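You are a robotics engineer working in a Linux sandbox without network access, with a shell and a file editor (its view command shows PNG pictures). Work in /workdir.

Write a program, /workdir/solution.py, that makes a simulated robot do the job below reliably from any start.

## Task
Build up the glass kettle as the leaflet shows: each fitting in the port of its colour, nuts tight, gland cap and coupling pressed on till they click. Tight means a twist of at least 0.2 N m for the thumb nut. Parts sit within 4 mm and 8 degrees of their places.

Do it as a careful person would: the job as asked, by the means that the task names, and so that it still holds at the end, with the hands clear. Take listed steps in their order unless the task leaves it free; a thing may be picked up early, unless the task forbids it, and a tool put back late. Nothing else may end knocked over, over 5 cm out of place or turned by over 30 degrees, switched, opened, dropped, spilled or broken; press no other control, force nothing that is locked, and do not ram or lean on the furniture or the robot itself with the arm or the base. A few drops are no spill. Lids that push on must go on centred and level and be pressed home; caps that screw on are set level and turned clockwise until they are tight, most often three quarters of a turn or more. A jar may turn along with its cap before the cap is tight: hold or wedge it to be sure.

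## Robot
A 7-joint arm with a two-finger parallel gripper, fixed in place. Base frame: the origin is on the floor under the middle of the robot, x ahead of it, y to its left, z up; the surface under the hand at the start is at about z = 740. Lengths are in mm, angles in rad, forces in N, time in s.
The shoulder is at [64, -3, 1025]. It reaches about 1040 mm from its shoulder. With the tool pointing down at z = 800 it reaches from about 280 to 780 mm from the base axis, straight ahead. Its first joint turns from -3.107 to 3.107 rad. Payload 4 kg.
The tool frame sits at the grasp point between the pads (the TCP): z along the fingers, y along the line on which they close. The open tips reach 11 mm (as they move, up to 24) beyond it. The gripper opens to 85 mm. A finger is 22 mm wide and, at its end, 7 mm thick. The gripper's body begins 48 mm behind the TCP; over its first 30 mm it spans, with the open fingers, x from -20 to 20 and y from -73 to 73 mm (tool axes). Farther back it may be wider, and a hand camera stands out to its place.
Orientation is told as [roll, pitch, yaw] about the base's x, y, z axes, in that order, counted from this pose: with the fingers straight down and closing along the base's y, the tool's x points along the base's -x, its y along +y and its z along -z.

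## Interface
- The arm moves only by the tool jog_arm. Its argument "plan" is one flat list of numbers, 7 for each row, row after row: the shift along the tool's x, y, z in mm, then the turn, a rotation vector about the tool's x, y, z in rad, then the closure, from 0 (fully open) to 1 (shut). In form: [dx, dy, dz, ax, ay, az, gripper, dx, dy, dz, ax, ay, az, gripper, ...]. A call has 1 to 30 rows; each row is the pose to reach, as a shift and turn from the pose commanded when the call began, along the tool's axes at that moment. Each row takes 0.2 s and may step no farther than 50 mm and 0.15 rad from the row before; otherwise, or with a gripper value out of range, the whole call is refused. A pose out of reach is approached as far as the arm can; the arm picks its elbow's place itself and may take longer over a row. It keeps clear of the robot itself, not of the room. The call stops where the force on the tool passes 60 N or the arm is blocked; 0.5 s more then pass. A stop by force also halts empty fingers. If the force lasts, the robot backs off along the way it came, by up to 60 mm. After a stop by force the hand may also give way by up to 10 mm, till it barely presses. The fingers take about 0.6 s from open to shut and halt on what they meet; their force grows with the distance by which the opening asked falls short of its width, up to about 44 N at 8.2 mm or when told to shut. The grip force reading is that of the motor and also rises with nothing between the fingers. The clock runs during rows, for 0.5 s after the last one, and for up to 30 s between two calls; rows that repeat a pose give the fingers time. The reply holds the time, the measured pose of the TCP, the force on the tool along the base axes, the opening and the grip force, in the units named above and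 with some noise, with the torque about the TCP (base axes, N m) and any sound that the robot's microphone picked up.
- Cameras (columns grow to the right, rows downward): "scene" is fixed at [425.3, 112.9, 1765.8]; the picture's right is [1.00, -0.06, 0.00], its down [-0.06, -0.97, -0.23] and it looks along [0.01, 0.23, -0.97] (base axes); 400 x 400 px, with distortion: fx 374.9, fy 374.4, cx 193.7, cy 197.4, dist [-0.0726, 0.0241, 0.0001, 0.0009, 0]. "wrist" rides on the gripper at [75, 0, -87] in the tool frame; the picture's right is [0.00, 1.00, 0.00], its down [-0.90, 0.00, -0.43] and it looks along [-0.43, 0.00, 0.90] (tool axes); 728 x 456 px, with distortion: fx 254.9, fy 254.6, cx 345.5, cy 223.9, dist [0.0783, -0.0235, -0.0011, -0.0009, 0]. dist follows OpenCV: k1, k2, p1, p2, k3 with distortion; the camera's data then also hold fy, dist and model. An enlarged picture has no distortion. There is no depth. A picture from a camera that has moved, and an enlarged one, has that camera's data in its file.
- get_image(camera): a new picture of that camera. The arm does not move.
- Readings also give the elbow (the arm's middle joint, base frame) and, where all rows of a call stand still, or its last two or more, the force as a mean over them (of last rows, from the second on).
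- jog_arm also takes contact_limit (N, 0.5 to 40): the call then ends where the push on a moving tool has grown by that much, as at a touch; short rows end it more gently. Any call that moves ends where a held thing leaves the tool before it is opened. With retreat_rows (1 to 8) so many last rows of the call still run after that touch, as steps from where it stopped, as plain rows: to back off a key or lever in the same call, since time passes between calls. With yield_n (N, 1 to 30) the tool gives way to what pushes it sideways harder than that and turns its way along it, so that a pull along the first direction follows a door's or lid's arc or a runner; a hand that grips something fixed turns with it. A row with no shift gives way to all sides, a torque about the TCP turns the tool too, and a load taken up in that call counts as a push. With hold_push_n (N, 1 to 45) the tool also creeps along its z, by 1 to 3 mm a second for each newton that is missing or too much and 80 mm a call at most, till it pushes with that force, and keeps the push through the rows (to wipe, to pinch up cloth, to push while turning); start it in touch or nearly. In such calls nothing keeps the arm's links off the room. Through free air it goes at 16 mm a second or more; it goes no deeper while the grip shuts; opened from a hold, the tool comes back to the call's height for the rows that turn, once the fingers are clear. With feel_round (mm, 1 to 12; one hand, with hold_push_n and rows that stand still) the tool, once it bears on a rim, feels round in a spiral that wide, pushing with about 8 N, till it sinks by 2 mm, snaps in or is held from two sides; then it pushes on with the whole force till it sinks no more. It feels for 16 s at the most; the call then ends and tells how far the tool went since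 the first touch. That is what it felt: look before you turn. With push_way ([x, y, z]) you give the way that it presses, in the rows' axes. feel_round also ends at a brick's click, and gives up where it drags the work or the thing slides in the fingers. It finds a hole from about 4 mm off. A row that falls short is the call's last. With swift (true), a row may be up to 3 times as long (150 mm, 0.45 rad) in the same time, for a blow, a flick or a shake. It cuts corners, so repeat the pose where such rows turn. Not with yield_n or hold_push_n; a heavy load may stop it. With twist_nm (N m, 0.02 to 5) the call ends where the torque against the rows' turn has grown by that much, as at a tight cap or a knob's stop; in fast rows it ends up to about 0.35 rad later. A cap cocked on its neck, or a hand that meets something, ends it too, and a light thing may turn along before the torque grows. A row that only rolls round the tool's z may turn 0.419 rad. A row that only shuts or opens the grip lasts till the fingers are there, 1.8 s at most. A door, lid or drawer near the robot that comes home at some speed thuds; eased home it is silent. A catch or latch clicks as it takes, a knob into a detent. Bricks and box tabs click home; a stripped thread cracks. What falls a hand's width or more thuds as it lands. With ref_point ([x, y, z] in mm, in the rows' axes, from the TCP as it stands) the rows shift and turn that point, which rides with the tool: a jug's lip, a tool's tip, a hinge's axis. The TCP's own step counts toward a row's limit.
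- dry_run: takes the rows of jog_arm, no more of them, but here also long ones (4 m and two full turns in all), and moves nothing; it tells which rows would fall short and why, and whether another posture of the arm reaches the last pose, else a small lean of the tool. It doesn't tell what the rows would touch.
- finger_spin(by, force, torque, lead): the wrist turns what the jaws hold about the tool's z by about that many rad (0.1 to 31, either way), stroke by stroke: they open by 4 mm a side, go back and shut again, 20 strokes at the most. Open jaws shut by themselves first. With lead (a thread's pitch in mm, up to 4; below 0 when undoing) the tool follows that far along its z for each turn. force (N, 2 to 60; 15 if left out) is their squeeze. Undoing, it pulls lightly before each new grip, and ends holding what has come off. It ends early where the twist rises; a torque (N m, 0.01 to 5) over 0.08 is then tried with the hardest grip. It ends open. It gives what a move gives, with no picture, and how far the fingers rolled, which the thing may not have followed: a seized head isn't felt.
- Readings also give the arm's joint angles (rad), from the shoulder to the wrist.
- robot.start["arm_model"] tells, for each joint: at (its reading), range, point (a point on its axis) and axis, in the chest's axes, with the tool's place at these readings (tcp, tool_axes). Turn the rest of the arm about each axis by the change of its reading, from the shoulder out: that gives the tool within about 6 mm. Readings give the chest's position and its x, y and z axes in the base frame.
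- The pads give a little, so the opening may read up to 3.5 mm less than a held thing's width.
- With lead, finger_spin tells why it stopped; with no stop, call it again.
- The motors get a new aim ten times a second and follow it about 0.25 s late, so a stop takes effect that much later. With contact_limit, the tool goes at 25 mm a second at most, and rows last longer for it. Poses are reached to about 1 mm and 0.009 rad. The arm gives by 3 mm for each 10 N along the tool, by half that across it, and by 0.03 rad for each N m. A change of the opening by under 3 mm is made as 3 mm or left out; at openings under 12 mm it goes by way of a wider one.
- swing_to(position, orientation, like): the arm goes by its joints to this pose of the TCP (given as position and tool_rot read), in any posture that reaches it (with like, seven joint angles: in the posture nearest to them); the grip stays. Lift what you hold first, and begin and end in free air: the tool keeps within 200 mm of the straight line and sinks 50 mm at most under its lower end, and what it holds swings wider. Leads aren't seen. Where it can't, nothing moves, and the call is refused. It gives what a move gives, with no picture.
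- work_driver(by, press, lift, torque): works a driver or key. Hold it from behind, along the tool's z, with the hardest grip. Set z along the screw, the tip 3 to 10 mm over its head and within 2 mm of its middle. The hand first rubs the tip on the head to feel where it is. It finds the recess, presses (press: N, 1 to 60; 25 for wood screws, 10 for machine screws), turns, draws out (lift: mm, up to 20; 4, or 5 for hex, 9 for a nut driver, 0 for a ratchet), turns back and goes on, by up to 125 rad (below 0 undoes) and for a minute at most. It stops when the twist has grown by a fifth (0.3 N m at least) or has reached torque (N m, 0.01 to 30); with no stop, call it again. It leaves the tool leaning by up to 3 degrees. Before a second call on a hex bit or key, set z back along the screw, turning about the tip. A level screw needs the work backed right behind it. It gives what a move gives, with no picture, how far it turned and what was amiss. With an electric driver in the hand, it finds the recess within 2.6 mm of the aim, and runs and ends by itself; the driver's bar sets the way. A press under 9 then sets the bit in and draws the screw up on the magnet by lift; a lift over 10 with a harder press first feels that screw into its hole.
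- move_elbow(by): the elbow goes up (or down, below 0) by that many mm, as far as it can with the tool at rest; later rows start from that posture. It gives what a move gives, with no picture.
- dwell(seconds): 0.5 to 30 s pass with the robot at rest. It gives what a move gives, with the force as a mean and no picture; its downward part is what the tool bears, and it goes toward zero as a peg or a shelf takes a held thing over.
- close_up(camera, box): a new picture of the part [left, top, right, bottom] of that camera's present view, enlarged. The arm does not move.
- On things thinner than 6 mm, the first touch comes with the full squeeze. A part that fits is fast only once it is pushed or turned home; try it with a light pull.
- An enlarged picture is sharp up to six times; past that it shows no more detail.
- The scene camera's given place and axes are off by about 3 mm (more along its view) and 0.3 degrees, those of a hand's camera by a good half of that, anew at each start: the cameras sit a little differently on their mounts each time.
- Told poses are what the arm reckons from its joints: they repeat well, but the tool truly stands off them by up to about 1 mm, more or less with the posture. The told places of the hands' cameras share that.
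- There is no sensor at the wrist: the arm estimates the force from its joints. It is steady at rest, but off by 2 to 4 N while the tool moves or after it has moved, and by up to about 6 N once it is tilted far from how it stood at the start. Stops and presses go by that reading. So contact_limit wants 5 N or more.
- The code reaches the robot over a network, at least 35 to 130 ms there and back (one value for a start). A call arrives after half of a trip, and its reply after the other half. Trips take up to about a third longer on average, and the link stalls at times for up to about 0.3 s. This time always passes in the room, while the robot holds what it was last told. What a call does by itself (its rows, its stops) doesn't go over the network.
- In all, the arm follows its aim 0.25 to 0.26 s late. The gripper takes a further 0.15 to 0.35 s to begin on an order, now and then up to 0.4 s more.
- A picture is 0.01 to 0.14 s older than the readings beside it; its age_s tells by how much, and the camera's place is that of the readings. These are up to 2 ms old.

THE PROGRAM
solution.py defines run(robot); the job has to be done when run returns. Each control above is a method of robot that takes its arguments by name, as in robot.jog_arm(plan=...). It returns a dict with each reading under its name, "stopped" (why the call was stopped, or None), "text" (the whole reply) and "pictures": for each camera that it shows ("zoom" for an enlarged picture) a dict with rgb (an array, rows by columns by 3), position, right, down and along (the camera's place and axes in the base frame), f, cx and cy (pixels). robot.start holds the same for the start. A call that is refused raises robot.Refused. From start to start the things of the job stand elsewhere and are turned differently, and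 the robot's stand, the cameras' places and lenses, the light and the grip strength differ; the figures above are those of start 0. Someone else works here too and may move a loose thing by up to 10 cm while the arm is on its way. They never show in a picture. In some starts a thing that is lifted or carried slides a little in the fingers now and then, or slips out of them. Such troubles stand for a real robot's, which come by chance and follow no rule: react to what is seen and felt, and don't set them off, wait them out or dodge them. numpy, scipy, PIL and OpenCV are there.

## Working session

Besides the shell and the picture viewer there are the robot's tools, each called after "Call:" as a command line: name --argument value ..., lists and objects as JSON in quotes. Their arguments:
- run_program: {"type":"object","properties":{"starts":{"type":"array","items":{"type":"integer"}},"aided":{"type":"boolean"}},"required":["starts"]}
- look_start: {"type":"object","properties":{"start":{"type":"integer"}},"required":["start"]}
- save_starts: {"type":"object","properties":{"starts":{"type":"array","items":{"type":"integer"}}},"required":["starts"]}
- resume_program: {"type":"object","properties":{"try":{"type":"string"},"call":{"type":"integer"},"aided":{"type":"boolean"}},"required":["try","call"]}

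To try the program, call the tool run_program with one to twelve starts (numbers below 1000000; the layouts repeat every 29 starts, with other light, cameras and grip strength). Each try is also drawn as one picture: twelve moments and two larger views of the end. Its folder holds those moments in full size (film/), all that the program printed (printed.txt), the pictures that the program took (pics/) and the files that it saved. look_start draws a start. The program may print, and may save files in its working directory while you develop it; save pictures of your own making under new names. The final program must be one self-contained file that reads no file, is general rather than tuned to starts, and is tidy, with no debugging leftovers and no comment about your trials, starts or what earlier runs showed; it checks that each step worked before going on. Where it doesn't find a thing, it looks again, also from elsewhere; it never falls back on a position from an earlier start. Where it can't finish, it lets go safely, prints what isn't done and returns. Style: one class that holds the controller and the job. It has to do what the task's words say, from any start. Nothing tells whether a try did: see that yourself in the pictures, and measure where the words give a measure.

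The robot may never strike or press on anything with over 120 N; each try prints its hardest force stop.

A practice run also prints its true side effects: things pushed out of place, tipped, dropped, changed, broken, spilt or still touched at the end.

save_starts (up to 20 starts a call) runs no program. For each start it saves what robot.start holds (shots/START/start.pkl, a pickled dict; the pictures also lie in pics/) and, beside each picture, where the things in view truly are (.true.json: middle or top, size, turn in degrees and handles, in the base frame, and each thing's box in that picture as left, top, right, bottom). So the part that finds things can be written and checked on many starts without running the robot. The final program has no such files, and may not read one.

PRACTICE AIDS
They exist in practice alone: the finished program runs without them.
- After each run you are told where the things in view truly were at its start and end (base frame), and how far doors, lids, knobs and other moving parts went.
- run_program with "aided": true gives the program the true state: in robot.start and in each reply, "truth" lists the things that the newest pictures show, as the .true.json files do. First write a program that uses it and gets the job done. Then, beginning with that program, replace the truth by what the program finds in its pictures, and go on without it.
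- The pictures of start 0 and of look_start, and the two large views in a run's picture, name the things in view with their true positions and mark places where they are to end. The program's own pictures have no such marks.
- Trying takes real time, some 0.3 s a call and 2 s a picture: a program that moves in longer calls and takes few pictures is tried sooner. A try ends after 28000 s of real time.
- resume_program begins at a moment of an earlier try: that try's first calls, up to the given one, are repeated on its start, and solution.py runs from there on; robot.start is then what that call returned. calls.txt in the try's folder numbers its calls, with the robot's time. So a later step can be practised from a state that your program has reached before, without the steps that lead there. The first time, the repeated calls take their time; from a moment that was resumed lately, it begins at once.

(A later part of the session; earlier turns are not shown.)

```bash
cd /workdir && cat dev/f_arm.py dev/g_look.py
```

```text
class KettleBuilder:
    """The arm's controller and the job."""

    def __init__(self, robot):
        self.robot = robot
        start = robot.start
        model, chest = start["arm_model"], np.array(start["chest position"])
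        self.zero = np.array(model["at"])
        self.limits = np.array(model["range"])
        self.joint_points = np.array(model["point"]) + chest
        self.joint_axes = unit(model["axis"])
        self.zero_tool = (np.array(model["tcp"]) + chest, np.array(model["tool_axes"]).T)
        self.base = self.joint_points[0] * [1, 1, 0]
        self.lens = start["pictures"]["wrist"]
        self.gains = balance_of([self.lens])
        self.mount = np.zeros(6)
        self.opening = OPEN
        self.held = None
        self.loose = {}
        self.fitted = {}
        self.missed = []
        self.setbacks = 0
        self.random = np.random.default_rng(0)
        self.scenery = np.zeros((0, 3))
        self.bare_spots = np.zeros((0, 3))
        self.note(start)

    # ------------------------------------------------------------ the arm

    def note(self, reply):
        """Takes in the readings of a reply; raises LookupError if the held part is gone."""
        self.tool = (np.array(reply["position"], float),
                     Rotation.from_euler("xyz", reply["tool_rot"]).as_matrix() @ TOOL_DOWN)
        self.joints = np.array(reply["joint angles"])
        self.width = reply["width"]
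        if self.held and ("left the tool" in (reply["stopped"] or "") or self.width < self.held["width"] - 4.5):
            name, self.held = self.held["name"], None
            self.missed.append((name, self.tool[0]))
            raise LookupError(f"the {name} slipped out of the fingers")
        return reply

    def jog(self, rows, **options):
        """Runs rows of shifts and turns; raises LookupError if the hand runs into something unawares."""
        closure = float(np.clip(1 - self.opening / OPEN, 0, 1))
        reply = self.note(self.robot.jog_arm(plan=[float(x) for row in rows for x in (*row, closure)], **options))
        if not options and reply["stopped"] and np.any(rows):
            if "force" in reply["stopped"] or "blocked" in reply["stopped"]:
                raise LookupError("the hand ran into something")
        return reply

    def forward(self, joints):
        """Tool poses, and the joints' points and axes, for rows of joint angles."""
        count = len(joints)
        shift, rotation = np.zeros((count, 3)), np.tile(np.eye(3), (count, 1, 1))
        points, axes = [], []
        for k, (point, axis) in enumerate(zip(self.joint_points, self.joint_axes)):
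            points.append(shift + rotation @ point)
            axes.append(rotation @ axis)
            rotation = rotation @ turn(np.outer(joints[:, k] - self.zero[k], axis))
            shift = points[-1] - rotation @ point
        return shift + rotation @ self.zero_tool[0], rotation @ self.zero_tool[1], np.stack(points, 1), np.stack(axes, 1)

    def solve(self, positions, rotations, joints, rounds=25):
        """Joint angles for tool poses, from a guess whose elbow swivel is kept, and how far they keep from trouble."""
        joints = np.array(joints, float)
        for _ in range(rounds):
            at, turned, points, axes = self.forward(joints)
            error = np.hstack([(positions - at) / 300, turn_of(rotations @ turned.transpose(0, 2, 1))])
            if np.abs(error).max() < 5e-4:
                break
            columns = np.concatenate([np.cross(axes, at[:, None] - points) / 300, axes], -1)
            columns[:, 2] = 0
            step = columns @ np.linalg.solve(columns.transpose(0, 2, 1) @ columns + 1e-3 * np.eye(6), error[..., None])
            joints += step[..., 0] / np.maximum(1, np.abs(step).max(1) / 0.6)
        margin = np.minimum(joints - self.limits[:, 0], self.limits[:, 1] - joints).min(1)
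        margin = np.minimum.reduce([margin, joints[:, 3] - 0.2, joints[:, 5] - 0.1, joints[:, 1] + 0.7])
        return joints, np.where(np.abs(error).max(1) < 3e-3, margin, -1.0)

    def postures(self, tools):
        """The elbow-up posture for each tool pose, and how awkward it is (infinite where there is none)."""
        positions, rotations = (np.array([tool[k] for tool in tools]) for k in (0, 1))
        guess = np.tile([0.0, 0.5, 0.0, 1.4, 0.0, 1.2, 0.0], (len(tools), 1))
        guess[:, 0] = azimuth((positions - WRIST_LENGTH * rotations[:, :, 2] - self.base).T)
        guess[:, 6] = wrap(azimuth(rotations[:, :, 0].T) - guess[:, 0])
        joints = self.solve(positions, rotations, guess)[0]
        flipped = wrap(joints[:, 5]) < 0
        joints[flipped] = (joints[flipped] + [0, 0, 0, 0, np.pi, 0, np.pi]) * [1, 1, 1, 1, 1, -1, 1]
        joints, margin = self.solve(positions, rotations, wrap(joints), 6)
        return joints, np.where(margin > 0.08, 4 * np.maximum(0.4 - margin, 0) + 0.1 * np.abs(joints[:, 4]), np.inf)

    def follow(self, tools, step=45.0, settle=0, **options):
        """Takes the tool through these poses; returns the last reply."""
        path = [self.tool]
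        for position, rotation in tools:
            last_position, last_rotation = path[-1]
            swing = turn_of(rotation @ last_rotation.T)
            count = int(max(np.linalg.norm(position - last_position) / step, np.linalg.norm(swing) / 0.135)) + 1
            path += [(last_position + (position - last_position) * k / count, turn(swing * k / count) @ last_rotation)
                     for k in range(1, count + 1)]
        path = path[1:] + path[-1:] * settle
        reference = self.tool
        while True:
            rows, path = path[:30], path[30:]
            shifts = [compose(inverse(reference), pose) for pose in rows]
            reply = self.jog([(*shift, *turn_of(rotation)) for shift, rotation in shifts], **options)
            if reply["stopped"] or not path:
                return reply
            reference = rows[-1]

    def move(self, tool, **options):
        return self.follow([tool], **options)

    def rise(self, height, **options):
        return self.move(above(self.tool, height), **options)

    def set_opening(self, opening):
        self.opening = float(np.clip(opening, 0, OPEN))
        return self.jog(np.zeros((1, 6)))

    def roll(self, angle, advance=0.0, **options):
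        """Turns the hand about its own axis, clockwise as seen from the wrist, and moves it along that axis."""
        shares = np.linspace(0, 1, int(abs(angle) / 0.4) + 2)[1:]
        return self.jog(np.outer(shares, (0, 0, advance, 0, 0, angle)), **options)

    def swing(self, tool, joints):
        try:
            self.note(self.robot.swing_to(
                position=tool[0].tolist(), like=joints.tolist(),
                orientation=Rotation.from_matrix(tool[1] @ TOOL_DOWN).as_euler("xyz").tolist()))
        except self.robot.Refused:
            return False
        return True

    def joint_path(self, first, last):
        """Tool poses along a straight line between two postures, spaced to fit the arm's rows."""
        positions, rotations = self.forward(np.linspace(first, last, 200))[:2]
        effort = np.maximum(np.linalg.norm(np.diff(positions, axis=0), axis=1) / 42,
                            np.linalg.norm(turn_of(rotations[1:] @ rotations[:-1].transpose(0, 2, 1)), axis=1) / 0.115)
        effort = np.r_[0, np.cumsum(effort)]
        picks = np.searchsorted(effort, np.linspace(0, effort[-1], int(effort[-1]) + 2)[1:-1])
        return [(positions[k], rotations[k]) for k in picks]

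    def parts(self, *but):
        """Shapes and poses of the kettle and of the parts that aren't in the hand."""
        return [(shape_of(name), pose) for name, pose in {**self.fitted, **self.loose}.items() if name not in but]

    def obstacles(self, *but):
        return np.vstack([self.scenery] + [placed(pose, surface_of(shape)) for shape, pose in self.parts(*but)])

    def room_at(self, tool, points):
        """How far the hand and what it holds would keep from these points and the table."""
        room = clearance(tool, hand_boxes(self.opening + 9), points)
        if self.held:
            room = min(room, clearance(compose(tool, self.held["pose"]), box_of(shape_of(self.held["name"])), points))
        return room

    def raised(self, tool, joints, height):
        """A pose that the arm reaches at some height over a tool pose, or as nearly over it as can be."""
        outward = (tool[0] - WRIST_LENGTH * tool[1][:, 2] - self.base) * [1, 1, 0]
        pull = unit(outward) * np.sign(450 - np.linalg.norm(outward))
        positions = tool[0] + max(height - tool[0][2], 0) * UP + np.arange(0, 300, 20)[:, None] * pull
        postures, margin = self.solve(positions, np.tile(tool[1], (15, 1, 1)), np.tile(joints, (15, 1)))
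        best = np.argmax(margin > 0.03)
        return (positions[best], tool[1]), postures[best]

    def travel(self, tool):
        """Takes the hand to a pose, over everything that stands in its way."""
        joints, points = self.postures([tool])[0][0], self.obstacles()
        for height in np.arange(min(self.tool[0][2], tool[0][2]), TABLE_Z + 600, 35):
            (first, start), (last, end) = self.raised(self.tool, self.joints, height), self.raised(tool, joints, height)
            path = [first] + self.joint_path(start, end) + [last]
            if all(self.room_at(pose, points) > 25 for pose in path):
                break
        if np.abs(end - start).max() < 0.5:
            return self.follow(path + [tool], settle=1)
        self.move(first)
        line = unit(last[0] - first[0])
        stray = max(np.linalg.norm(np.cross(pose[0] - first[0], line)) for pose in path)
        if stray > 180 or not self.swing(last, end):
            self.follow(path[1:])
            if np.abs(self.joints - end).max() > 0.3:
                self.swing(last, end)
        return self.move(tool, settle=1)

    def easiest(self, tools, room=10.0):
        """Of these tool poses, the one with room round it that the arm takes most easily."""
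        if not tools:
            return None
        joints, cost = self.postures(tools)
        cost += 0.25 * np.abs(joints - self.joints).max(1)
        points = self.obstacles()
        return next((tools[k] for k in np.argsort(cost)
                     if np.isfinite(cost[k]) and self.room_at(tools[k], points) > room), None)

    # ------------------------------------------------------------ the camera

    def camera_at(self, tool):
        eye, axes = compose(tool, (CAMERA_AT, camera_axes()))
        return {"eye": eye, "axes": axes, "f": self.lens["f"], "centre": np.array([self.lens["cx"], self.lens["cy"]])}

    def picture(self, points, border=0.0):
        """An enlarged picture from the hand's camera that shows these points and so many mm round them."""
        pixels, depth = project(self.camera_at(self.tool), np.atleast_2d(points))
        size = np.array(self.lens["rgb"].shape[1::-1], float)
        pad = (border * self.lens["f"] / depth)[:, None]
        low, high = (pixels - pad).min(0), (pixels + pad).max(0)
        half = size / 2 * np.clip(((high - low) / size).max(), 1 / 6, 1)
        centre = np.clip((low + high) / 2, half, size - half)
        box = np.r_[centre - half, centre + half].round().astype(int).tolist()
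        picture = self.note(self.robot.close_up(camera="wrist", box=box))["pictures"]["zoom"]
        return make_view(picture, self.gains, self.mount, self.width)

    def viewpoints(self, eye, target):
        """Tool poses that put the camera at eye and see the target clear of the fingers."""
        sight = unit(target - eye)
        tools = []
        for yaw in np.arange(16) * np.pi / 8:
            for clear in (0.2, 0.45):
                rotation = frame(sight, -heading(yaw)) @ turn([0, CAMERA_LEAN - clear, 0])
                if rotation[2, 2] < -0.45:
                    tools.append((eye - rotation @ CAMERA_AT, rotation))
        return tools

    def look_from(self, eye, target, border):
        """A picture of a target from an eye point, or from as near to it as the arm gets."""
        outward = unit((eye - self.base) * [1, 1, 0])
        for pull in np.arange(0, 300, 35) * np.sign(520 - (eye - self.base) @ outward):
            tool = self.easiest(self.viewpoints(eye + pull * outward, target), room=30)
            if tool:
                self.travel(tool)
                return [self.picture(target, border)]
        return []

    def step_aside(self, tool):
        """Takes the hand to a little above and aside of a pose, for a second line of sight."""
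        sideways = azimuth(tool[1][:, 1])
        for height in (40, 90, 140):
            for angles in ((0, np.pi), (np.pi / 2, -np.pi / 2, 0.8, -0.8, 2.3, -2.3)):
                aside = self.easiest([(tool[0] + height * UP + 70 * heading(sideways + a), tool[1]) for a in angles], 20)
                if aside:
                    return self.travel(aside)

    def two_views(self, tool, points, border):
        """Pictures from a little aside of a tool pose and from the pose itself, where the hand stays."""
        views = [self.picture(points, border)] if self.step_aside(tool) else []
        self.travel(tool)
        return views + [self.picture(points, border)]

    def look_down_on(self, points, border):
        """Two pictures of something on the kettle, with the hand upright and clear of all that is fitted."""
        top = max(placed(pose, UP * length_of(shape_of(name)))[2] for name, pose in self.fitted.items())
        middle = points.mean(0)
        over = np.r_[middle[:2], max(top + 50, points[:, 2].max() + 85)]
        return self.two_views((over, tool_down(azimuth(over - self.base) + np.pi)), points, border)

    # ------------------------------------------------------------ finding and measuring

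    def find_kettle(self):
        """Finds the kettle and learns from it how the hand's camera sits on its mount."""
        pictures = self.robot.start["pictures"]
        views = [make_view(pictures["wrist"], self.gains, self.mount, OPEN)]
        for aside in (-0.9, 0.9, 0.0):
            scene = pictures["scene"]
            for centre in find_flange(views + [make_view(scene, balance_of([scene]))])[:2]:
                if self.calibrate(centre):
                    return
            self.travel((self.base + 400 * heading(aside) + (TABLE_Z + 380) * UP, tool_down(aside + np.pi)))
            pictures = self.robot.get_image(camera="scene")["pictures"]
            views.append(make_view(self.robot.get_image(camera="wrist")["pictures"]["wrist"], self.gains, self.mount, OPEN))
        raise RuntimeError("the kettle isn't to be found")

    def calibrate(self, centre):
        outward = azimuth(centre - self.base)
        over = self.easiest([(centre + 300 * UP, tool_down(outward + np.pi))])
        if not over:
            return False
        self.travel(over)
        views = [self.picture(centre + 100 * UP, 115)]
        pose = (centre, turn(UP * (outward - np.pi / 2)))
        pose = fit("kettle", pose, views, [10, 10, 0.5, 0.001, 0.001, 0.001], search=20, reach=3)[0]
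        pose, support = max((fit("kettle", rolled(pose, angle), views, [1, 1, 0.5, 0.001, 0.001, 0.1], reach=4)
                             for angle in np.radians(np.arange(-54, 60, 6))), key=lambda result: result[1])
        if support < 0.4:
            return False
        pose, views = (np.r_[pose[0][:2], TABLE_Z], pose[1]), []
        for roll in (0.0, -2.0, 2.0):
            over = (pose[0] + 270 * UP, tool_down(outward + np.pi + roll))
            self.travel(over)
            views.append(self.picture(pose[0] + 100 * UP, 105))
            self.rise(-90, settle=1)
            views.append(self.picture(pose[0] + 100 * UP, 95))
            self.rise(90)
        for reach in (5.0, 1.5):
            pose, support = fit("kettle", pose, views, [5, 5, 0.02, 0.003, 0.003, 0.03], reach=reach, mount=self.mount,
                                about=np.zeros(3))
        self.fitted["kettle"] = pose
        return support > 0.4

    def survey(self):
        """Looks over the whole bench for the loose parts and for what else stands there."""
        kettle, close, wide = self.fitted["kettle"], [], []
        for row, y in enumerate((-220, -50, 120)):
            for x in (-300, -100, 100, 300)[::(-1) ** row]:
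                target = placed(kettle, [0.85 * x, 0.8 * y, 0])
                eye = placed(kettle, [x, y, 440]) + 45 * (self.setbacks > 0) * heading(2.4 * self.setbacks)
                close += self.look_from(eye, target, 205)
                wide.append(self.picture(target, 2000))
        self.loose = {}
        self.identify(close, grid_round(placed(kettle, [0, -10, 0]), kettle[1], 420, 300, 2.5))
        grid = grid_round(kettle[0], kettle[1], 650, 450, 3.0)
        heights, bare = height_map(close + wide, grid, self.parts())
        self.scenery = points_of(heights, grid)
        rows, columns = np.nonzero(ndimage.binary_erosion(bare, iterations=8)[::8, ::8])
        self.bare_spots = grid_points(grid, 8 * rows, 8 * columns, 0 * rows)

    def identify(self, views, grid):
        """Notes where the views show the parts that are unaccounted for."""
        names = [name for name in JOB if name not in self.fitted and name not in self.loose]
        shapes = [shape for shape in MARKS if shape in map(shape_of, names)]
        marks = find_marks(views, grid, shapes, np.arange(6.0, 140.0, 6.0))
        for shape in shapes:
            misses = np.array([point for name, point in self.missed if shape_of(name) == shape]).reshape(-1, 3)
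            found = [(score + support - 0.25 * (np.linalg.norm(misses - middle_of(shape, pose), axis=1) < 15).sum(), pose)
                     for score, support, pose in sightings(shape, marks[shape], views, self.fitted["kettle"], self.parts())]
            found.sort(key=lambda entry: -entry[0])
            for name, (merit, pose) in zip((name for name in names if shape_of(name) == shape), found):
                if merit > 0.85 - 0.05 * self.setbacks:
                    self.loose[name] = pose
                    self.scenery = self.scenery[depth_in(shape, pose, self.scenery) < -12]

    def look_for(self, name):
        """Looks for a part round where it was last missed, and failing that all over the bench."""
        places = [point for missed, point in self.missed if missed == name]
        if places:
            centre, views = np.r_[places[-1][:2], TABLE_Z], []
            for angle in azimuth(centre - self.base) + np.pi / 4 * np.array([1, 3, 5, 7]) + 0.4 * len(places):
                views += self.look_from(centre + 110 * heading(angle) + 400 * UP, centre, 190)
            self.identify(views, grid_round(centre, np.eye(3), 190, 190, 2.5))
        if name not in self.loose:
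            self.survey()
        if name not in self.loose:
            raise LookupError(f"the {name} isn't to be found")

    def measure(self, name, pose, views, slack=4.0, sink=None, tilt=0.0005, roll=0.002, within=None):
        """The pose of a part that stands about here, and the share of its edges that the views bear out.

        The part may be off by slack across its axis and by sink along it; within names what it is a piece of.
        """
        shape, others = shape_of(name), self.parts(name, within)
        if self.held:
            others.append((shape_of(self.held["name"]), compose(self.tool, self.held["pose"])))
        others = [other for other in others if np.linalg.norm(other[1][0] - pose[0]) < 250]
        spread = [slack, slack, sink or slack, tilt, tilt, roll]
        pose = fit(shape, pose, views, spread, search=1.5 * max(spread), reach=2.5, finest=1.0, others=others, axes=pose[1])[0]
        return fit(shape, pose, views, spread, reach=1.0, finest=0.5, others=others, axes=pose[1])

    def measure_loose(self, name, views):
        """Measures a loose part closely; raises LookupError if the views don't show it where it was."""
        shape, pose = shape_of(name), self.loose[name]
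        if tilt_of(pose) < 0.1 and shape != "ring":
            pose, support = self.measure(name, standing(pose), views, slack=5.0, roll=0.05)
        else:
            pose, support = self.measure(name, pose, views, slack=5.0, tilt=0.05)
        if support < 0.3 or support + likeness(shape, pose[0][None], pose[1][None, :, 2], views)[0] < 0.65:
            self.miss(name)
            raise LookupError(f"the {name} isn't where it was")
        sunk = min(lowest_point(shape, pose[0], pose[1][:, 2]) + 1.0, 0.0)
        sight = views[-1]["eye"] - middle_of(shape, pose)
        self.loose[name] = (pose[0] - sunk * sight / sight[2], pose[1])

    def miss(self, name):
        self.missed.append((name, middle_of(shape_of(name), self.loose.pop(name))))

    def measure_shaft(self, views, slack, sink=0.05):
        """Notes how the stirrer leans, from the top of its shaft; returns the top's pose and its support."""
        stirrer = self.fitted["stirrer"]
        top, support = self.measure("shaft", (placed(stirrer, SHAFT_FOOT * UP), stirrer[1]), views, slack, sink,
                                    within="stirrer")
        if support > 0.35:
            self.fitted["stirrer"] = (stirrer[0], frame(top[0] - stirrer[0]))
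        return top, support

    def measure_held(self):
        """Notes how the part lies in the fingers, from a new picture."""
        shape, pose = shape_of(self.held["name"]), compose(self.tool, self.held["pose"])
        points = placed(pose, surface_of(shape))
        view = self.picture(np.vstack([points, pose[0] - 15 * UP]), 20)
        pose, pads = compose(self.tool, self.held["pose"]), placed(self.tool, UP * (finger_reach(self.width) - 8))
        about, closing = placed(inverse(pose), pads), self.tool[1][:, 1]

        def fit_from(start, spread, depth_axis):
            for search, reach, finest in ((2.5, 1.5, 0.8), (0.0, 0.8, 0.4)):
                start, support = fit(shape, start, [view], spread, search, reach, finest, about=about,
                                     axes=frame(depth_axis, closing))
            return start, support

        swing = 0.01 if shape in SLIM + ("ring", "plate") else 0.001
        sight = np.cross(closing, np.cross(middle_of(shape, pose) - view["eye"], closing))
        best, support = fit_from(pose, [0.3, 1.2, 0.03, swing, 0.001, 0.001], sight)
        if support < 0.3 or np.linalg.norm(placed(best, about) - pads) > 1.8:
            down = unit(np.cross(closing, np.cross(-UP, closing)))
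            tries = []
            for drop, angle in itertools.product((0, 4, 8, 12, 17), (0, 0.1, -0.1, 0.22, -0.22, 0.36, -0.36)):
                axes = turn(angle * closing) @ pose[1]
                tries.append(fit_from((pads + drop * down - axes @ about, axes),
                                      [0.3, 1.5 if shape in SLIM else 0.05, 2.0, 0.03, 0.001, 0.001], down))
            slid, slid_support = max(tries, key=lambda result: result[1])
            if slid_support > support + 0.03:
                best, support = slid, slid_support
        if support < 0.2:
            raise LookupError(f"the {self.held['name']} lies askew in the fingers")
        self.held["pose"] = compose(inverse(self.tool), best)
```

```bash
cd /workdir && cat dev/h_job.py
```

```text
    # ------------------------------------------------------------ planning a grip

    def seat_of(self, name):
        """The pose in which a part is fitted."""
        host, place = JOB[name][:2]
        return placed(self.fitted[host], place), self.fitted["kettle"][1]

    def hindrance(self, tool, width, points):
        """The drawback of coming down to a pose with the open hand, for want of room, and the opening to have."""
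        shut = hand_boxes(width)
        if height_of(tool, shut) > 1.5 and height_of(tool, shut[8:]) > 8:
            local = (points - tool[0]) @ tool[1]
            for opening, drawback in ((width + 22, 0.0), (width + 14, 0.1), (width + 8, 0.4)):
                boxes = hand_boxes(opening)
                gap, body = gap_between(boxes, local), gap_between(boxes[8:], local)
                if body < 4:
                    break
                if gap > (0.5 if drawback > 0.1 else 2.5):
                    if any(gap_between(boxes, local - height * tool[1][2]) < 0.5 for height in (20, 45)):
                        continue
                    return drawback + 0.3 / gap + 3 / body, opening
        return np.inf, OPEN

    def plan(self, name, goals, way, ignoring=None):
        """The best grip that takes a loose part to one of the goals from so far above it, or None."""
        shape, pose, points = shape_of(name), self.loose[name], self.obstacles(name, ignoring)
        start = np.arctan2(pose[1][2, 1], pose[1][2, 0]) if abs(pose[1][2, 2]) < 0.95 else 0.0
        rolls = [(roll, rolled(pose, roll)) for roll in start + np.arange(24) * np.pi / 12]
        choices = []
        for grip in grips_of(shape):
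            if compose(goals[0], grip["tool"])[1][2, 2] < 0.05:
                boxes, tools = hand_boxes(grip["width"]), [(roll, compose(at, grip["tool"])) for roll, at in rolls]
                choices += [(grip, roll, tool) for roll, tool in tools if tool[1][2, 2] < -0.3 and height_of(tool, boxes) > 1.5]
        if not choices:
            return None
        costs = self.awkwardness([tool for _, _, tool in choices], 60)
        costs += [grip["drawback"] + abs(tool[1][2, 1]) + 0.3 * (1 + tool[1][2, 2]) for grip, _, tool in choices]
        costs += self.random.uniform(0, 0.2 * self.setbacks, len(costs))
        best, endings = {"cost": np.inf}, {}
        for k in np.argsort(costs):
            grip, roll, tool = choices[k]
            if costs[k] + 0.25 >= best["cost"]:
                break
            key = (id(grip), roll * (name == "plate"))
            if key in endings and costs[k] + endings[key][0] >= best["cost"]:
                continue
            hindrance, opening = self.hindrance(tool, grip["width"], points)
            if costs[k] + hindrance >= best["cost"]:
                continue
            if key not in endings:
                endings[key] = self.ending(grip, [rolled(goal, key[1]) for goal in goals], way, points)
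            cost = costs[k] + hindrance + endings[key][0]
            if cost < best["cost"]:
                best = {"cost": cost, "on": compose(rolled((np.zeros(3), np.eye(3)), roll), grip["tool"]),
                        "width": grip["width"], "opening": opening, **endings[key][1]}
        return best if "on" in best else None

    def awkwardness(self, tools, height):
        """How awkward each tool pose and the one so far above it are for the arm."""
        return self.postures(tools + [above(tool, height) for tool in tools])[1].reshape(2, -1).mean(0)

    def ending(self, grip, goals, way, points):
        """The drawback and the details of the best way to bring a part in this grip to one of the goals."""
        tools = [compose(goal, grip["tool"]) for goal in goals]
        costs = self.awkwardness(tools, way + 70) + self.random.uniform(0, 0.2 * self.setbacks, len(tools))
        best = (np.inf, {})
        for short in (0, 4, 8, 12) if way > 20 and grip["lean"] else (0,):
            for k in np.argsort(costs):
                if costs[k] + 0.04 * short + 0.1 >= best[0]:
                    break
                hindrance, opening = self.hindrance(above(tools[k], short), grip["width"], points)
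                if costs[k] + 0.04 * short + hindrance < best[0]:
                    best = (costs[k] + 0.04 * short + hindrance,
                            {"goal": goals[k], "end": tools[k], "short": short, "release": opening})
        return best

    def plan_fitting(self, name, ignoring=None):
        seats = [rolled(self.seat_of(name), angle) for angle in np.arange(1 if name == "plate" else 24) * np.pi / 12]
        return self.plan(name, seats, JOB[name][2], ignoring)

    def plan_laying(self, name):
        """A plan that lays a loose part on a free spot within easy reach, or None."""
        shape, points = shape_of(name), np.vstack([self.obstacles(name), self.loose[name][0]])
        spots = self.bare_spots[np.linalg.norm(self.bare_spots - self.fitted["kettle"][0], axis=1) < 330]
        room = cKDTree(points[:, :2]).query(spots[:, :2])[0]
        merit = np.minimum(room, 110) - 0.4 * np.maximum(np.abs(np.linalg.norm((spots - self.base)[:, :2], axis=1) - 500) - 80, 0)
        for lying in (True,) if shape in SLIM else (False, True):
            for spot in spots[np.argsort(-merit)[:20:5]]:
                goals = [resting_pose(shape, spot, direction, lying) for direction in np.arange(16) * np.pi / 8]
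                goals = [goal for goal in goals if gap_between(box_of(shape), placed(inverse(goal), points)) > 12]
                plan = goals and self.plan(name, goals, 0)
                if plan:
                    return plan

    def lying_on(self, name):
        """The loose parts that lie on this one or stand within it."""
        own = placed(self.loose[name], surface_of(shape_of(name)))
        if name == "ring":
            own = np.vstack([own, (own + self.loose[name][0]) / 2, self.loose[name][0]])
        tree, others = cKDTree(own[:, :2]), []
        for other, pose in self.loose.items():
            points = placed(pose, surface_of(shape_of(other)))
            distance, nearest = tree.query(points[:, :2])
            close = distance < 3
            if other != name and close.sum() > 3 and np.mean(points[close, 2] - own[nearest[close], 2]) > 3:
                others.append(other)
        return others

    # ------------------------------------------------------------ taking and laying down

    def take(self, name, plan):
        """Measures a loose part closely and picks it up."""
        expected = self.loose[name]
        self.opening = plan["opening"]
        outline = placed(expected, surface_of(shape_of(name)))
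        self.measure_loose(name, self.two_views(above(compose(expected, plan["on"]), 65), outline, 20))
        pose = self.loose[name]
        tool = compose(pose, plan["on"])
        lift = max(1.6 - height_of(tool, hand_boxes(plan["width"])), 0)
        tool = above(tool, lift)
        hindrance, opening = self.hindrance(tool, plan["width"] - 2, self.obstacles(name))
        if lift > 2 or not np.isfinite(hindrance):
            raise LookupError(f"the {name} needs another grip")
        self.opening = opening + 2
        self.move(above(tool, 40))
        self.lower(above(tool, 8), tool)
        if self.tool[0][2] > tool[0][2] + 3:
            self.miss(name)
            raise LookupError(f"the fingers can't get round the {name}")
        self.set_opening(plan["width"] - 9)
        if not -4 < self.width - plan["width"] < 2.5:
            self.miss(name)
            raise LookupError(f"the fingers missed the {name}")
        origin, axes = compose(inverse(self.tool), self.loose.pop(name))
        planned = inverse(plan["on"])
        axes = frame(axes[:, 2] * [1, 0, 1], axes[:, 0])
        self.held = {"name": name, "pose": (np.array([origin[0], planned[0][1], origin[2]]), axes), "width": self.width,
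                     "from": pose, "opening": opening + 2}
        self.rise(40, step=10)

    def lower(self, *tools):
        """Takes the hand down through these poses until it bears on something."""
        for tool in tools:
            while self.tool[0][2] > tool[0][2] + 1:
                before = self.tool[0][2]
                if not self.move(tool, step=5 if before > tool[0][2] + 14 else 2.5, contact_limit=7.0)["stopped"]:
                    break
                if before - self.tool[0][2] < 2:
                    return

    def tool_for(self, goal, near, keyed=False):
        """The tool's pose that puts the held part at a goal; unless that is keyed, turned about like the one near."""
        axes = goal[1] if keyed else frame(goal[1][:, 2], (near[1] @ self.held["pose"][1])[:, 0])
        return compose((goal[0], axes), inverse(self.held["pose"]))

    def let_go(self, opening):
        """Opens the fingers and draws them back."""
        self.held = None
        self.set_opening(opening)
        self.move((placed(self.tool, -35 * UP), self.tool[1]), step=10)

    def lay_down(self, goal, near, opening):
        """Lays the held part down at a pose on the bench."""
        tool = self.tool_for(goal, near)
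        self.travel(above(tool, 45))
        self.lower(above(tool, 8), above(tool, -2))
        self.loose[self.held["name"]] = compose(self.tool, self.held["pose"])
        self.let_go(opening)

    def lay_aside(self, name):
        """Moves a loose part to a free spot; returns whether there was a way to."""
        plan = self.plan_laying(name)
        if plan:
            self.take(name, plan)
            self.lay_down(plan["goal"], plan["end"], plan["release"])
        return bool(plan)

    def make_way_for(self, name):
        """Helps a part that no grip takes to its seat: moves it, or a neighbour, or looks at it anew."""
        if self.lay_aside(name):
            return
        middle = middle_of(shape_of(name), self.loose[name])
        distances = {other: np.linalg.norm(middle_of(shape_of(other), pose) - middle) for other, pose in self.loose.items()}
        for other in sorted(distances, key=distances.get)[1:4]:
            if self.plan_fitting(name, ignoring=other) and self.lay_aside(other):
                return
        self.scenery = self.scenery[np.linalg.norm(self.scenery - middle, axis=1) > 15 * self.setbacks]
        self.miss(name)
        raise LookupError(f"there is no way to take the {name}")

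    # ------------------------------------------------------------ fitting

    def line_up(self, name, plan):
        """Brings the held part over its seat and measures both.

        Returns the seat, and how far aside of it the way in begins.
        """
        shape, (host, place, way, _) = shape_of(name), JOB[name]
        seat, views = self.seat_of(name), []
        if self.step_aside(above(plan["end"], way + 28)):
            views.append(self.picture(seat[0] + way * UP, 100 if host == "kettle" and shape != "nut" else 60))
            self.measure_held()
        self.travel(above(self.tool_for(seat, plan["end"], shape == "plate"), way + 28))
        if not views:
            self.measure_held()
        views.append(self.picture(seat[0] + way * UP, 100 if host == "kettle" and shape != "nut" else 60))
        if shape == "nut":
            seat, support = self.measure("stud", seat, views, 1.5, 0.05, within="kettle")
        elif shape == "coupling":
            seat, support = self.measure_shaft(views, 2.0)
        else:
            pose, support = self.measure(host, self.fitted[host], views, 2.0, 0.5)
            seat = (placed(pose, place), pose[1] if shape == "plate" else seat[1])
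        if support < 0.2:
            raise LookupError(f"the {host} isn't where it was")
        if shape == "gland":
            self.measure_shaft(views, 4.0)
        entry = placed(self.fitted["stirrer"], 180 * UP) if shape in ("plate", "gland") else seat[0]
        return standing(seat), (entry - seat[0]) * [1, 1, 0]

    def insert(self, name, plan):
        """Lowers the held part into its seat, feeling for the way in if it catches; returns whether it got there."""
        way, rest = JOB[name][2:]
        seat, aside = self.line_up(name, plan)
        tool, end = self.tool_for(seat, plan["end"], name == "plate"), rest + plan["short"]
        entry = (tool[0] + aside, tool[1])
        path = [above(entry, way + 3), above(entry, way - 6), above(tool, max(way - 16, end)), above(tool, end + 6),
                above(tool, end if plan["short"] else end - 5)]
        self.move(above(entry, way + 12))
        for feeling in (False, True, True):
            if feeling:
                self.jog(np.zeros((1, 6)), hold_push_n=16.0, feel_round=4.0, push_way=(-self.tool[1][2]).tolist())
            if self.tool[0][2] > tool[0][2] + end + 3:
                self.lower(*path)
            if self.tool[0][2] < tool[0][2] + end + 3:
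                return True
        self.rise(way + 20 - self.tool[0][2] + tool[0][2], step=8)
        return False

    def press(self, name, forces):
        """Presses on a fitted part with the finger tips, harder and harder until it snaps; returns whether it did."""
        top = placed(self.fitted[name], length_of(name) * UP)
        self.opening = 13.0 if name in ("gland", "cap") else 0.0
        points, yaw = self.obstacles(name, "stirrer"), azimuth(top - self.base) + np.pi
        tools = [(top + finger_reach(self.opening) * UP, tool_down(yaw + angle)) for angle in np.linspace(-1.6, 1.6, 13)]
        costs = self.awkwardness(tools, 50) + [3 / max(self.room_at(above(tool, -5), points), 0.1) for tool in tools]
        tool = tools[np.argmin(costs + 0.05 * np.abs(np.arange(13) - 6))]
        self.travel(above(tool, 40))
        self.lower(above(tool, 26), above(tool, 5), above(tool, -8))
        for force in forces:
            if force > 45:
                reply = self.jog([(0, 0, 0.3 * (force - 45), 0, 0, 0)] * 3, contact_limit=20.0)
            else:
                reply = self.jog(np.zeros((5, 6)), hold_push_n=force)
            if reply.get("heard"):
                break
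        self.rise(55, step=10)
        return bool(reply.get("heard"))

    def check(self, name, height=0.0):
        """Measures a part that should stand so high over its seat; returns by how much more it stands, or None."""
        shape, seat = shape_of(name), self.seat_of(name)
        expected = above(seat, height)
        outline = placed(expected, surface_of(shape))
        views = self.look_down_on(outline[outline[:, 2] > self.fitted["kettle"][0][2] + 95], 20)
        if shape == "stirrer":
            self.fitted[name] = seat
            top, support = self.measure_shaft(views, 11.0, 0.5)
            return top[0][2] - seat[0][2] - SHAFT_FOOT if support > 0.35 else None
        tilt = 0.03 if shape in ("ring", "plate", "funnel", "condenser") else 0.0005
        pose, support = self.measure(name, expected, views, 2.0, 6.0, tilt)
        if support < 0.35 or np.linalg.norm((pose[0] - seat[0])[:2]) > 3.5 or tilt_of(pose) > 0.06:
            return None
        self.fitted[name] = pose
        if shape == "plate":
            self.measure_shaft(views, 5.0)
        return pose[0][2] - expected[0][2]

    def fit_part(self, name):
        """Makes one attempt to get a part into its seat, or clears the way for one; returns whether the part sits."""
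        if name not in self.loose:
            self.look_for(name)
        if any(self.lay_aside(other) for other in self.lying_on(name)):
            return False
        plan = self.plan_fitting(name)
        if not plan:
            self.make_way_for(name)
            return False
        self.take(name, plan)
        if not (self.insert(name, plan) or self.insert(name, plan)):
            raise LookupError(f"the {name} doesn't go in")
        self.fitted[name] = compose(self.tool, self.held["pose"])
        self.let_go(plan["release"])
        if name in SNAPPING:
            self.press(name, (15.0, 25.0, 35.0, 45.0, 53.0))
        height = JOB[name][3] * (name in NUTS)
        proud = self.check(name, height)
        if proud is not None and proud > 2.5 and name not in ("ring", "stirrer", "plate") + NUTS:
            self.press(name, (15.0, 25.0, 35.0, 45.0, 53.0) if name in SNAPPING else (12.0, 20.0))
            proud = self.check(name)
        if proud is None or abs(proud) > 3:
            raise LookupError(f"the {name} doesn't sit in its place")
        return True

    def screw(self, name, most, twist=0.3):
        """Turns a nut clockwise by at most an angle; returns whether it came to resist with this twist (N m)."""
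        foot, lowest = self.fitted[name][0], self.seat_of(name)[0][2]
        self.opening = 36.0
        tool = (foot + 29.5 * UP, tool_down(azimuth(foot - self.base) + np.pi))
        self.travel(above(tool, 30))
        self.lower(tool)
        stopped = None
        while most > 0.1 and not stopped:
            self.roll(self.joints[6] - 2.0)
            self.move((foot + 29.5 * UP, frame(-UP, self.tool[1][:, 0])))
            self.set_opening(15)
            if abs(self.width - 25.5) > 3:
                raise RuntimeError(f"the {name} isn't on its stud")
            angle = min(most, 4.0)
            advance = min(angle * THREAD_PITCH / (2 * np.pi), max(foot[2] - lowest, 0))
            stopped = self.roll(angle, advance, twist_nm=twist)["stopped"]
            foot, most = foot - advance * UP, most - angle
            self.set_opening(36)
        self.fitted[name] = (foot, self.fitted[name][1])
        self.rise(35, step=15)
        return bool(stopped)

    def tighten_nuts(self):
        """Runs all nuts down onto the plate, then tightens them in turn, twice round."""
        for name in NUTS:
            left = self.fitted[name][0][2] - self.seat_of(name)[0][2]
            self.screw(name, (left - 0.6) / THREAD_PITCH * 2 * np.pi)
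        for most in (20.0, 8.0):
            for name in NUTS:
                if not (self.screw(name, most) or self.screw(name, 8.0, 0.22)):
                    raise RuntimeError(f"the {name} doesn't come tight")
        for name in NUTS:
            proud = self.check(name)
            if proud is None or proud > 2.5:
                raise RuntimeError(f"the {name} isn't down on the plate")

    # ------------------------------------------------------------ the job

    def recover(self):
        """After a setback: puts back what the hand holds, and draws it clear."""
        if self.held:
            self.lay_down(self.held["from"], compose(self.held["from"], inverse(self.held["pose"])), self.held["opening"])
        else:
            self.set_opening(max(self.width + 8, 40))
            self.rise(40, contact_limit=15.0)

    def complete(self, name):
        """Fits a part, trying again after setbacks."""
        self.setbacks, troubled = 0, False
        for _ in range(10):
            try:
                if troubled:
                    self.recover()
                troubled = False
                if self.fit_part(name):
                    return
            except LookupError as setback:
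                print(f"Trying again: {setback}.")
                self.setbacks, troubled = self.setbacks + 1, True
                if name in self.fitted:
                    self.loose[name] = self.fitted.pop(name)
        raise RuntimeError(f"the {name} can't be fitted")

    def build(self):
        try:
            self.find_kettle()
            self.survey()
            for name in JOB:
                self.complete(name)
                if name == NUTS[-1]:
                    self.tighten_nuts()
            print("The kettle is built up.")
        except (RuntimeError, LookupError, self.robot.Refused) as trouble:
            print(f"Stopped: {trouble}. Not fitted: {', '.join(name for name in JOB if name not in self.fitted)}.")
            self.recover()
        self.rise(60, contact_limit=15.0)
```

```bash
cd /workdir && cat dev/devhooks.py dev/x5.py dev/show.py dev/dbg.py L build.py dev/z_run.py truth.py
```

```text
import pickle, time
_LOG = open("log.txt", "w")
np.set_printoptions(suppress=True, linewidth=250, precision=2)
_T0 = time.time()
def log(*a):
    print(*a, file=_LOG, flush=True)
class _Spy:
    def __init__(s, r):
        s.r, s.start, s.Refused, s.n, s.clock = r, r.start, r.Refused, 0, 0
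    def __getattr__(s, name):
        def call(**kw):
            s.n += 1
            try:
                r = getattr(s.r, name)(**kw)
            except s.r.Refused as e:
                log("  #%d" % s.n, name, "REFUSED", e); raise
            s.clock = r.get("clock", s.clock)
            if name == "close_up":
                log("  #%d pic" % s.n, kw["box"]); return r
            if name == "get_image": return r
            extra = {k: v for k, v in r.items() if k not in ("clock", "position", "tool_rot", "contact_force", "ft_torque", "width", "grasp_force", "joint angles", "elbow", "chest position", "chest axes", "text", "stopped", "pictures", "truth", "joints allow a turn about the tool's z of", "mean force") and not k.startswith("stopped in")}
            opts = {k: v for k, v in kw.items() if k not in ("plan", "position", "orientation", "like")}
            log("  #%d t%.0f r%.0f" % (s.n, s.clock, time.time() - _T0), name[:5], len(kw.get("plan", [])) // 7, opts or "", "p", r.get("position"), r.get("tool_rot"), "f", r.get("contact_force"), "tz", r.get("ft_torque")[2], "w", r.get("width"), r.get("grasp_force"), "q3 %.1f" % r["joint angles"][2], (r["stopped"] or "").replace("the force on the tool changed by as much as was asked; the commanded pose now lies on the row's line, as far along as the tool got", "TOUCH"), extra or "")
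            return r
        return call
def keep(name, view):
    v = {k: view[k] for k in ("f", "width", "centre", "eye", "axes", "tool") if k in view}
    v["jpg"] = cv2.imencode(".jpg", np.clip(view["rgb"], 0, 255).astype(np.uint8), [cv2.IMWRITE_JPEG_QUALITY, 97, cv2.IMWRITE_JPEG_SAMPLING_FACTOR, cv2.IMWRITE_JPEG_SAMPLING_FACTOR_444])[1]
    pickle.dump(v, open(name + ".pkl", "wb"))
import base64, zlib
def rv(R): return np.degrees(turn_of(R))
def dpose(a, b): return "d %s tilt %.1f" % (b[0] - a[0], np.degrees(angle_between(a[1][:, 2], b[1][:, 2])))
def save(k, tag):
    d = {a: b for a, b in k.__dict__.items() if a not in ("robot", "_last")}; d["lens"] = dict(d["lens"], rgb=np.zeros(d["lens"]["rgb"].shape, np.uint8))
    d["scenery"] = np.float32(d["scenery"]); pickle.dump((k.robot.n, d), open("state_%03d_%s.pkl" % (k.robot.n, tag.replace(" ", "")), "wb"))
    log("== state", k.robot.n, tag)
def begin(robot):
    robot = _Spy(robot)
    if _STATE is None: return KettleBuilder(robot)
    k = KettleBuilder.__new__(KettleBuilder); robot.n, d = pickle.loads(zlib.decompress(base64.b64decode(_STATE)))
    k.__dict__.update(d); k.robot = robot
    if "position" in robot.start: k.note(robot.start)
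    return k
_print = print
def print(*a):
    log("!!", *a); _print(*a)
def _wrap(name, after):
    f = getattr(KettleBuilder, name, None)
    if f is None: return
    def g(self, *a, **kw):
        t = time.process_time(); held = self.held and dict(self.held); r = f(self, *a, **kw); after(self, r, held, time.process_time() - t, *a, **kw); return r
    setattr(KettleBuilder, name, g)
def _pic(k, v, held, t, *a, **kw):
    keep("v%03d" % k.robot.n, v); v["n"] = k.robot.n; k._last = v
def _fits(shape, pose, views):
    pickle.dump((shape, pose, [v.get("n") for v in views]), open("fit%03d_%s.pkl" % (views[-1].get("n", 0), shape), "wb"))
def _like(shape, pose, views):
    return likeness(shape, pose[0][None], pose[1][None, :, 2], views)[0]
def _meas(k, r, held, t, name, pose, views, *a, **kw):
    K = k.fitted["kettle"]
    log("MEASURE", views[-1].get("n"), name, dpose(pose, r[0]), "rel", placed(inverse(K), r[0][0]), "tiltabs %.1f" % np.degrees(tilt_of(r[0])), "support %.2f" % r[1], "like %.2f" % _like(shape_of(name), r[0], views)); _fits(shape_of(name), r[0], views)
def _held(k, r, held, t, *a, **kw):
    pose = compose(k.tool, k.held["pose"]); sh = shape_of(held["name"]); g = placed(inverse(held["pose"]), UP * 16)
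    sup = fit(sh, pose, [k._last], [1e-3] * 3 + [1e-5] * 3, 0, 0.4, 0.4)[1]
    log("HELD", k._last["n"], held["name"], placed(k.held["pose"], g) - UP * 16, rv(k.held["pose"][1] @ held["pose"][1].T), "support %.2f cpu %.1f" % (sup, t)); _fits(sh, pose, [k._last])
def _plan(k, r, held, t, name, *a, **kw):
    log("PLAN", name, r and "cost %.2f on %s lean %.0f pickz %.2f open %.0f rel %.0f short %d" % (r["cost"], r["on"][0], np.degrees(np.arccos(-r["on"][1][2, 2])), (k.loose[name][1] @ r["on"][1])[2, 2], r["opening"], r["release"], r["short"]), "cpu %.1f" % t)
def _ident(k, r, held, t, *a, **kw):
    log("IDENT cpu %.0f" % t, {n: (middle_of(shape_of(n), p).round().astype(int).tolist(), int(np.degrees(tilt_of(p)))) for n, p in k.loose.items()})
def _ins(k, r, held, t, name, plan):
    log("INSERT", name, r, compose(k.tool, k.held["pose"])[0] - k.seat_of(name)[0])
_wrap("picture", _pic); _wrap("measure", _meas); _wrap("measure_held", _held); _wrap("plan", _plan); _wrap("identify", _ident); _wrap("insert", _ins)
_wrap("check", lambda k, r, h, t, name, *a: log("CHECK", name, r and round(r, 2)))
_wrap("screw", lambda k, r, h, t, name, *a: log("SCREW", name, a, r))
_wrap("press", lambda k, r, h, t, name, *a: log("PRESS", name, r))
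_wrap("lying_on", lambda k, r, h, t, name: r and log("LYING ON", name, r))
_wrap("complete", lambda k, r, h, t, name: save(k, name))
_wrap("tighten_nuts", lambda k, r, h, t: save(k, "tight"))
_wrap("survey", lambda k, r, h, t: (log("SURVEY cpu %.0f" % t, len(k.scenery), len(k.bare_spots)), save(k, "survey")))
_wrap("find_kettle", lambda k, r, h, t: log("KETTLE", k.fitted["kettle"][0], rv(k.fitted["kettle"][1]), k.mount * [1, 1, 1, 1e3, 1e3, 1e3]))

def run(robot):
    k = begin(robot)
    if _STATE is not None:
        k.find_kettle = k.survey = lambda: k.__dict__.pop("survey" if "find_kettle" not in k.__dict__ else "find_kettle")
        done, complete, tighten = set(k.fitted), k.complete, k.tighten_nuts
        KettleBuilder.complete = lambda s, name: None if name in done else complete(name)
        if "gland" in done or k.fitted.get("nut 3", (UP * 1e4,))[0][2] < k.seat_of("nut 3")[0][2] + 2: KettleBuilder.tighten_nuts = lambda s: None
    try:
        k.build()
    except Exception:
        import traceback; log(traceback.format_exc()); raise
    log("END clock", k.robot.clock, "cpu", time.process_time())
exec(open('/workdir/dev/dbg.py').read())
# show.py RUN [cols] fitfiles-or-view-numbers
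run=sys.argv[1]; ims=[]
for a in sys.argv[2:]:
    if a.isdigit(): v=lv(f'/workdir/runs/{run}/v{int(a):03d}.pkl'); im=u8(v); cv2.putText(im,a,(4,18),0,.6,(255,255,0),1); ims.append(im); continue
    for f in sorted(glob.glob(f'/workdir/runs/{run}/fit{a}*.pkl')):
        shape,pose,ns=load(f)
        for n in ns[-1:] if '_' in a else ns:
            im=draw(lv(f'/workdir/runs/{run}/v{n:03d}.pkl'),[(shape,pose)]); cv2.putText(im,f'{n} {shape}',(4,18),0,.6,(255,255,0),1); ims.append(im)
zm(ims,cols=2 if len(ims)<5 else 3,scale=.8 if len(ims)<5 else .6)
import sys,glob,pickle,time
sys.path.insert(0,'/workdir')
exec(''.join(open(f).read() for f in sorted(glob.glob('/workdir/dev/[a-e]_*.py'))))
from zm import zm
from truth import truth,bench
def draw(view,items,pts=True):
    im=np.clip(view['rgb'],0,255).astype(np.uint8).copy()
    for shape,pose in items:
        e=edges_of(shape,pose,view)
        if len(e['points'])==0: continue
        px=edge_pixels(e,pose,view)[0]; off,m,sc=nearest_edges(e,pose,view,0.7)
        for u,ok in zip(px,(m>0.3)&(np.abs(off)<0.45+.7*sc)):
            cv2.circle(im,tuple((u*16).astype(int)),12,(0,255,255) if ok else (255,0,255),-1,cv2.LINE_AA,4)
    return im
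def load(f): return pickle.load(open(f,'rb'))
np.set_printoptions(suppress=True,linewidth=200,precision=3)
def lv(f):
    v=load(f); v['rgb']=cv2.imdecode(v.pop('jpg'),1).astype(np.float32); v['name']=f.split('/')[-1][:-4]; return v
def lvs(pat): return [lv(f) for f in sorted(glob.glob('/workdir/'+pat))]
def u8(v): return np.clip(v['rgb'],0,255).astype(np.uint8)
NAMES={'paddle stirrer':'stirrer','seal ring':'ring','head plate':'plate','stirrer gland':'gland','thermometer pocket':'pocket','stem thermometer':'thermometer','dropping funnel':'funnel','funnel stopper':'stopper','coil condenser':'condenser','vacuum nozzle':'nozzle','gland cap':'cap','stirrer coupling':'coupling','thumb nut':'nut','glass kettle':'kettle'}
def crop(v,shape,pose,im=None,size=360,pad=12):
    im=draw(v,[(shape,pose)]) if im is None else im
    F=SHAPES[shape]; r=(np.hypot(F[:,0],F[:,1])+F[:,[2,4]].max(1)).max()
    px,d=project(v,placed(pose,[[0,0,0],[0,0,length_of(shape)]])); h=np.abs(px[0]-px[1]).max()/2+(r+pad)*v['f']/d.min(); c=px.mean(0)
    k=size/2/h; return cv2.warpAffine(im,np.array([[k,0,size/2-k*c[0]],[0,k,size/2-k*c[1]]]),(size,size),flags=cv2.INTER_CUBIC)
def survey_data(s,run='010'):
    K=load(f'/workdir/runs/{run}_start{s}/kettle.pkl'); vs=lvs(f'runs/{run}_start{s}/v*_survey.pkl'); ks=lvs(f'runs/{run}_start{s}/v*_kettle.pkl')
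    o,yaw,R,z=bench(s); mount=np.zeros(6)
    for v in ks: remount(v,mount)
    pose,sup=fit('kettle',(np.r_[o,740],turn(UP*np.radians(yaw))),ks[:3],[5,5,.02,.003,.003,.03],reach=5,mount=mount)
    for v in vs+ks: remount(v,mount)
    return pose,vs,ks
#!/bin/bash
# L RUN [grep-args]: condensed log
grep -v " pic " runs/$1*/log.txt | sed -E 's/np\.(float64|int64)\(([^)]*)\)/\2/g; s/array//g; s/ r[0-9]+ / /; s/jog_a/j/; s/, /,/g' | cut -c1-${W:-210}
import glob,sys,base64,zlib
# usage: build.py [exp.py [state.pkl]]  -> solution.py ; without argument the final program
parts=[open(f).read() for f in sorted(glob.glob('/workdir/dev/[a-h]_*.py'))]
if len(sys.argv)>1:
    state=base64.b64encode(zlib.compress(open(sys.argv[2],'rb').read())) if len(sys.argv)>2 else None
    parts+=['\n\n_STATE=%r\n'%state,open('/workdir/dev/devhooks.py').read(),open('/workdir/dev/xlib.py').read(),open(sys.argv[1]).read()]
else: parts+=[open('/workdir/dev/z_run.py').read()]
open('/workdir/solution.py','w').write(''.join(parts))


def run(robot):
    KettleBuilder(robot).build()
import json,pickle,numpy as np
def truth(s):
    out={}
    for c in ['scene','wrist']:
        d=json.load(open(f'/workdir/shots/{s}/pics/000_{c}.true.json'))
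        for t in d['things']:
            key=(t['name'],tuple(t['centre']))
            out[key]=t
    return list(out.values())
def bench(s):
    T=truth(s); g={t['name']:t for t in T}
    yaw=g['funnel stopper']['yaw']
    a=np.radians(yaw);R=np.array([[np.cos(a),-np.sin(a)],[np.sin(a),np.cos(a)]])
    o=np.mean([np.array(g[n]['centre'][:2])-R@p for n,p in [('funnel stopper',[256,-183]),('vacuum nozzle',[256,-63]),('stirrer gland',[-256,-41])]],0)
    return o,yaw,R,g['funnel stopper']['centre'][2]-39
```

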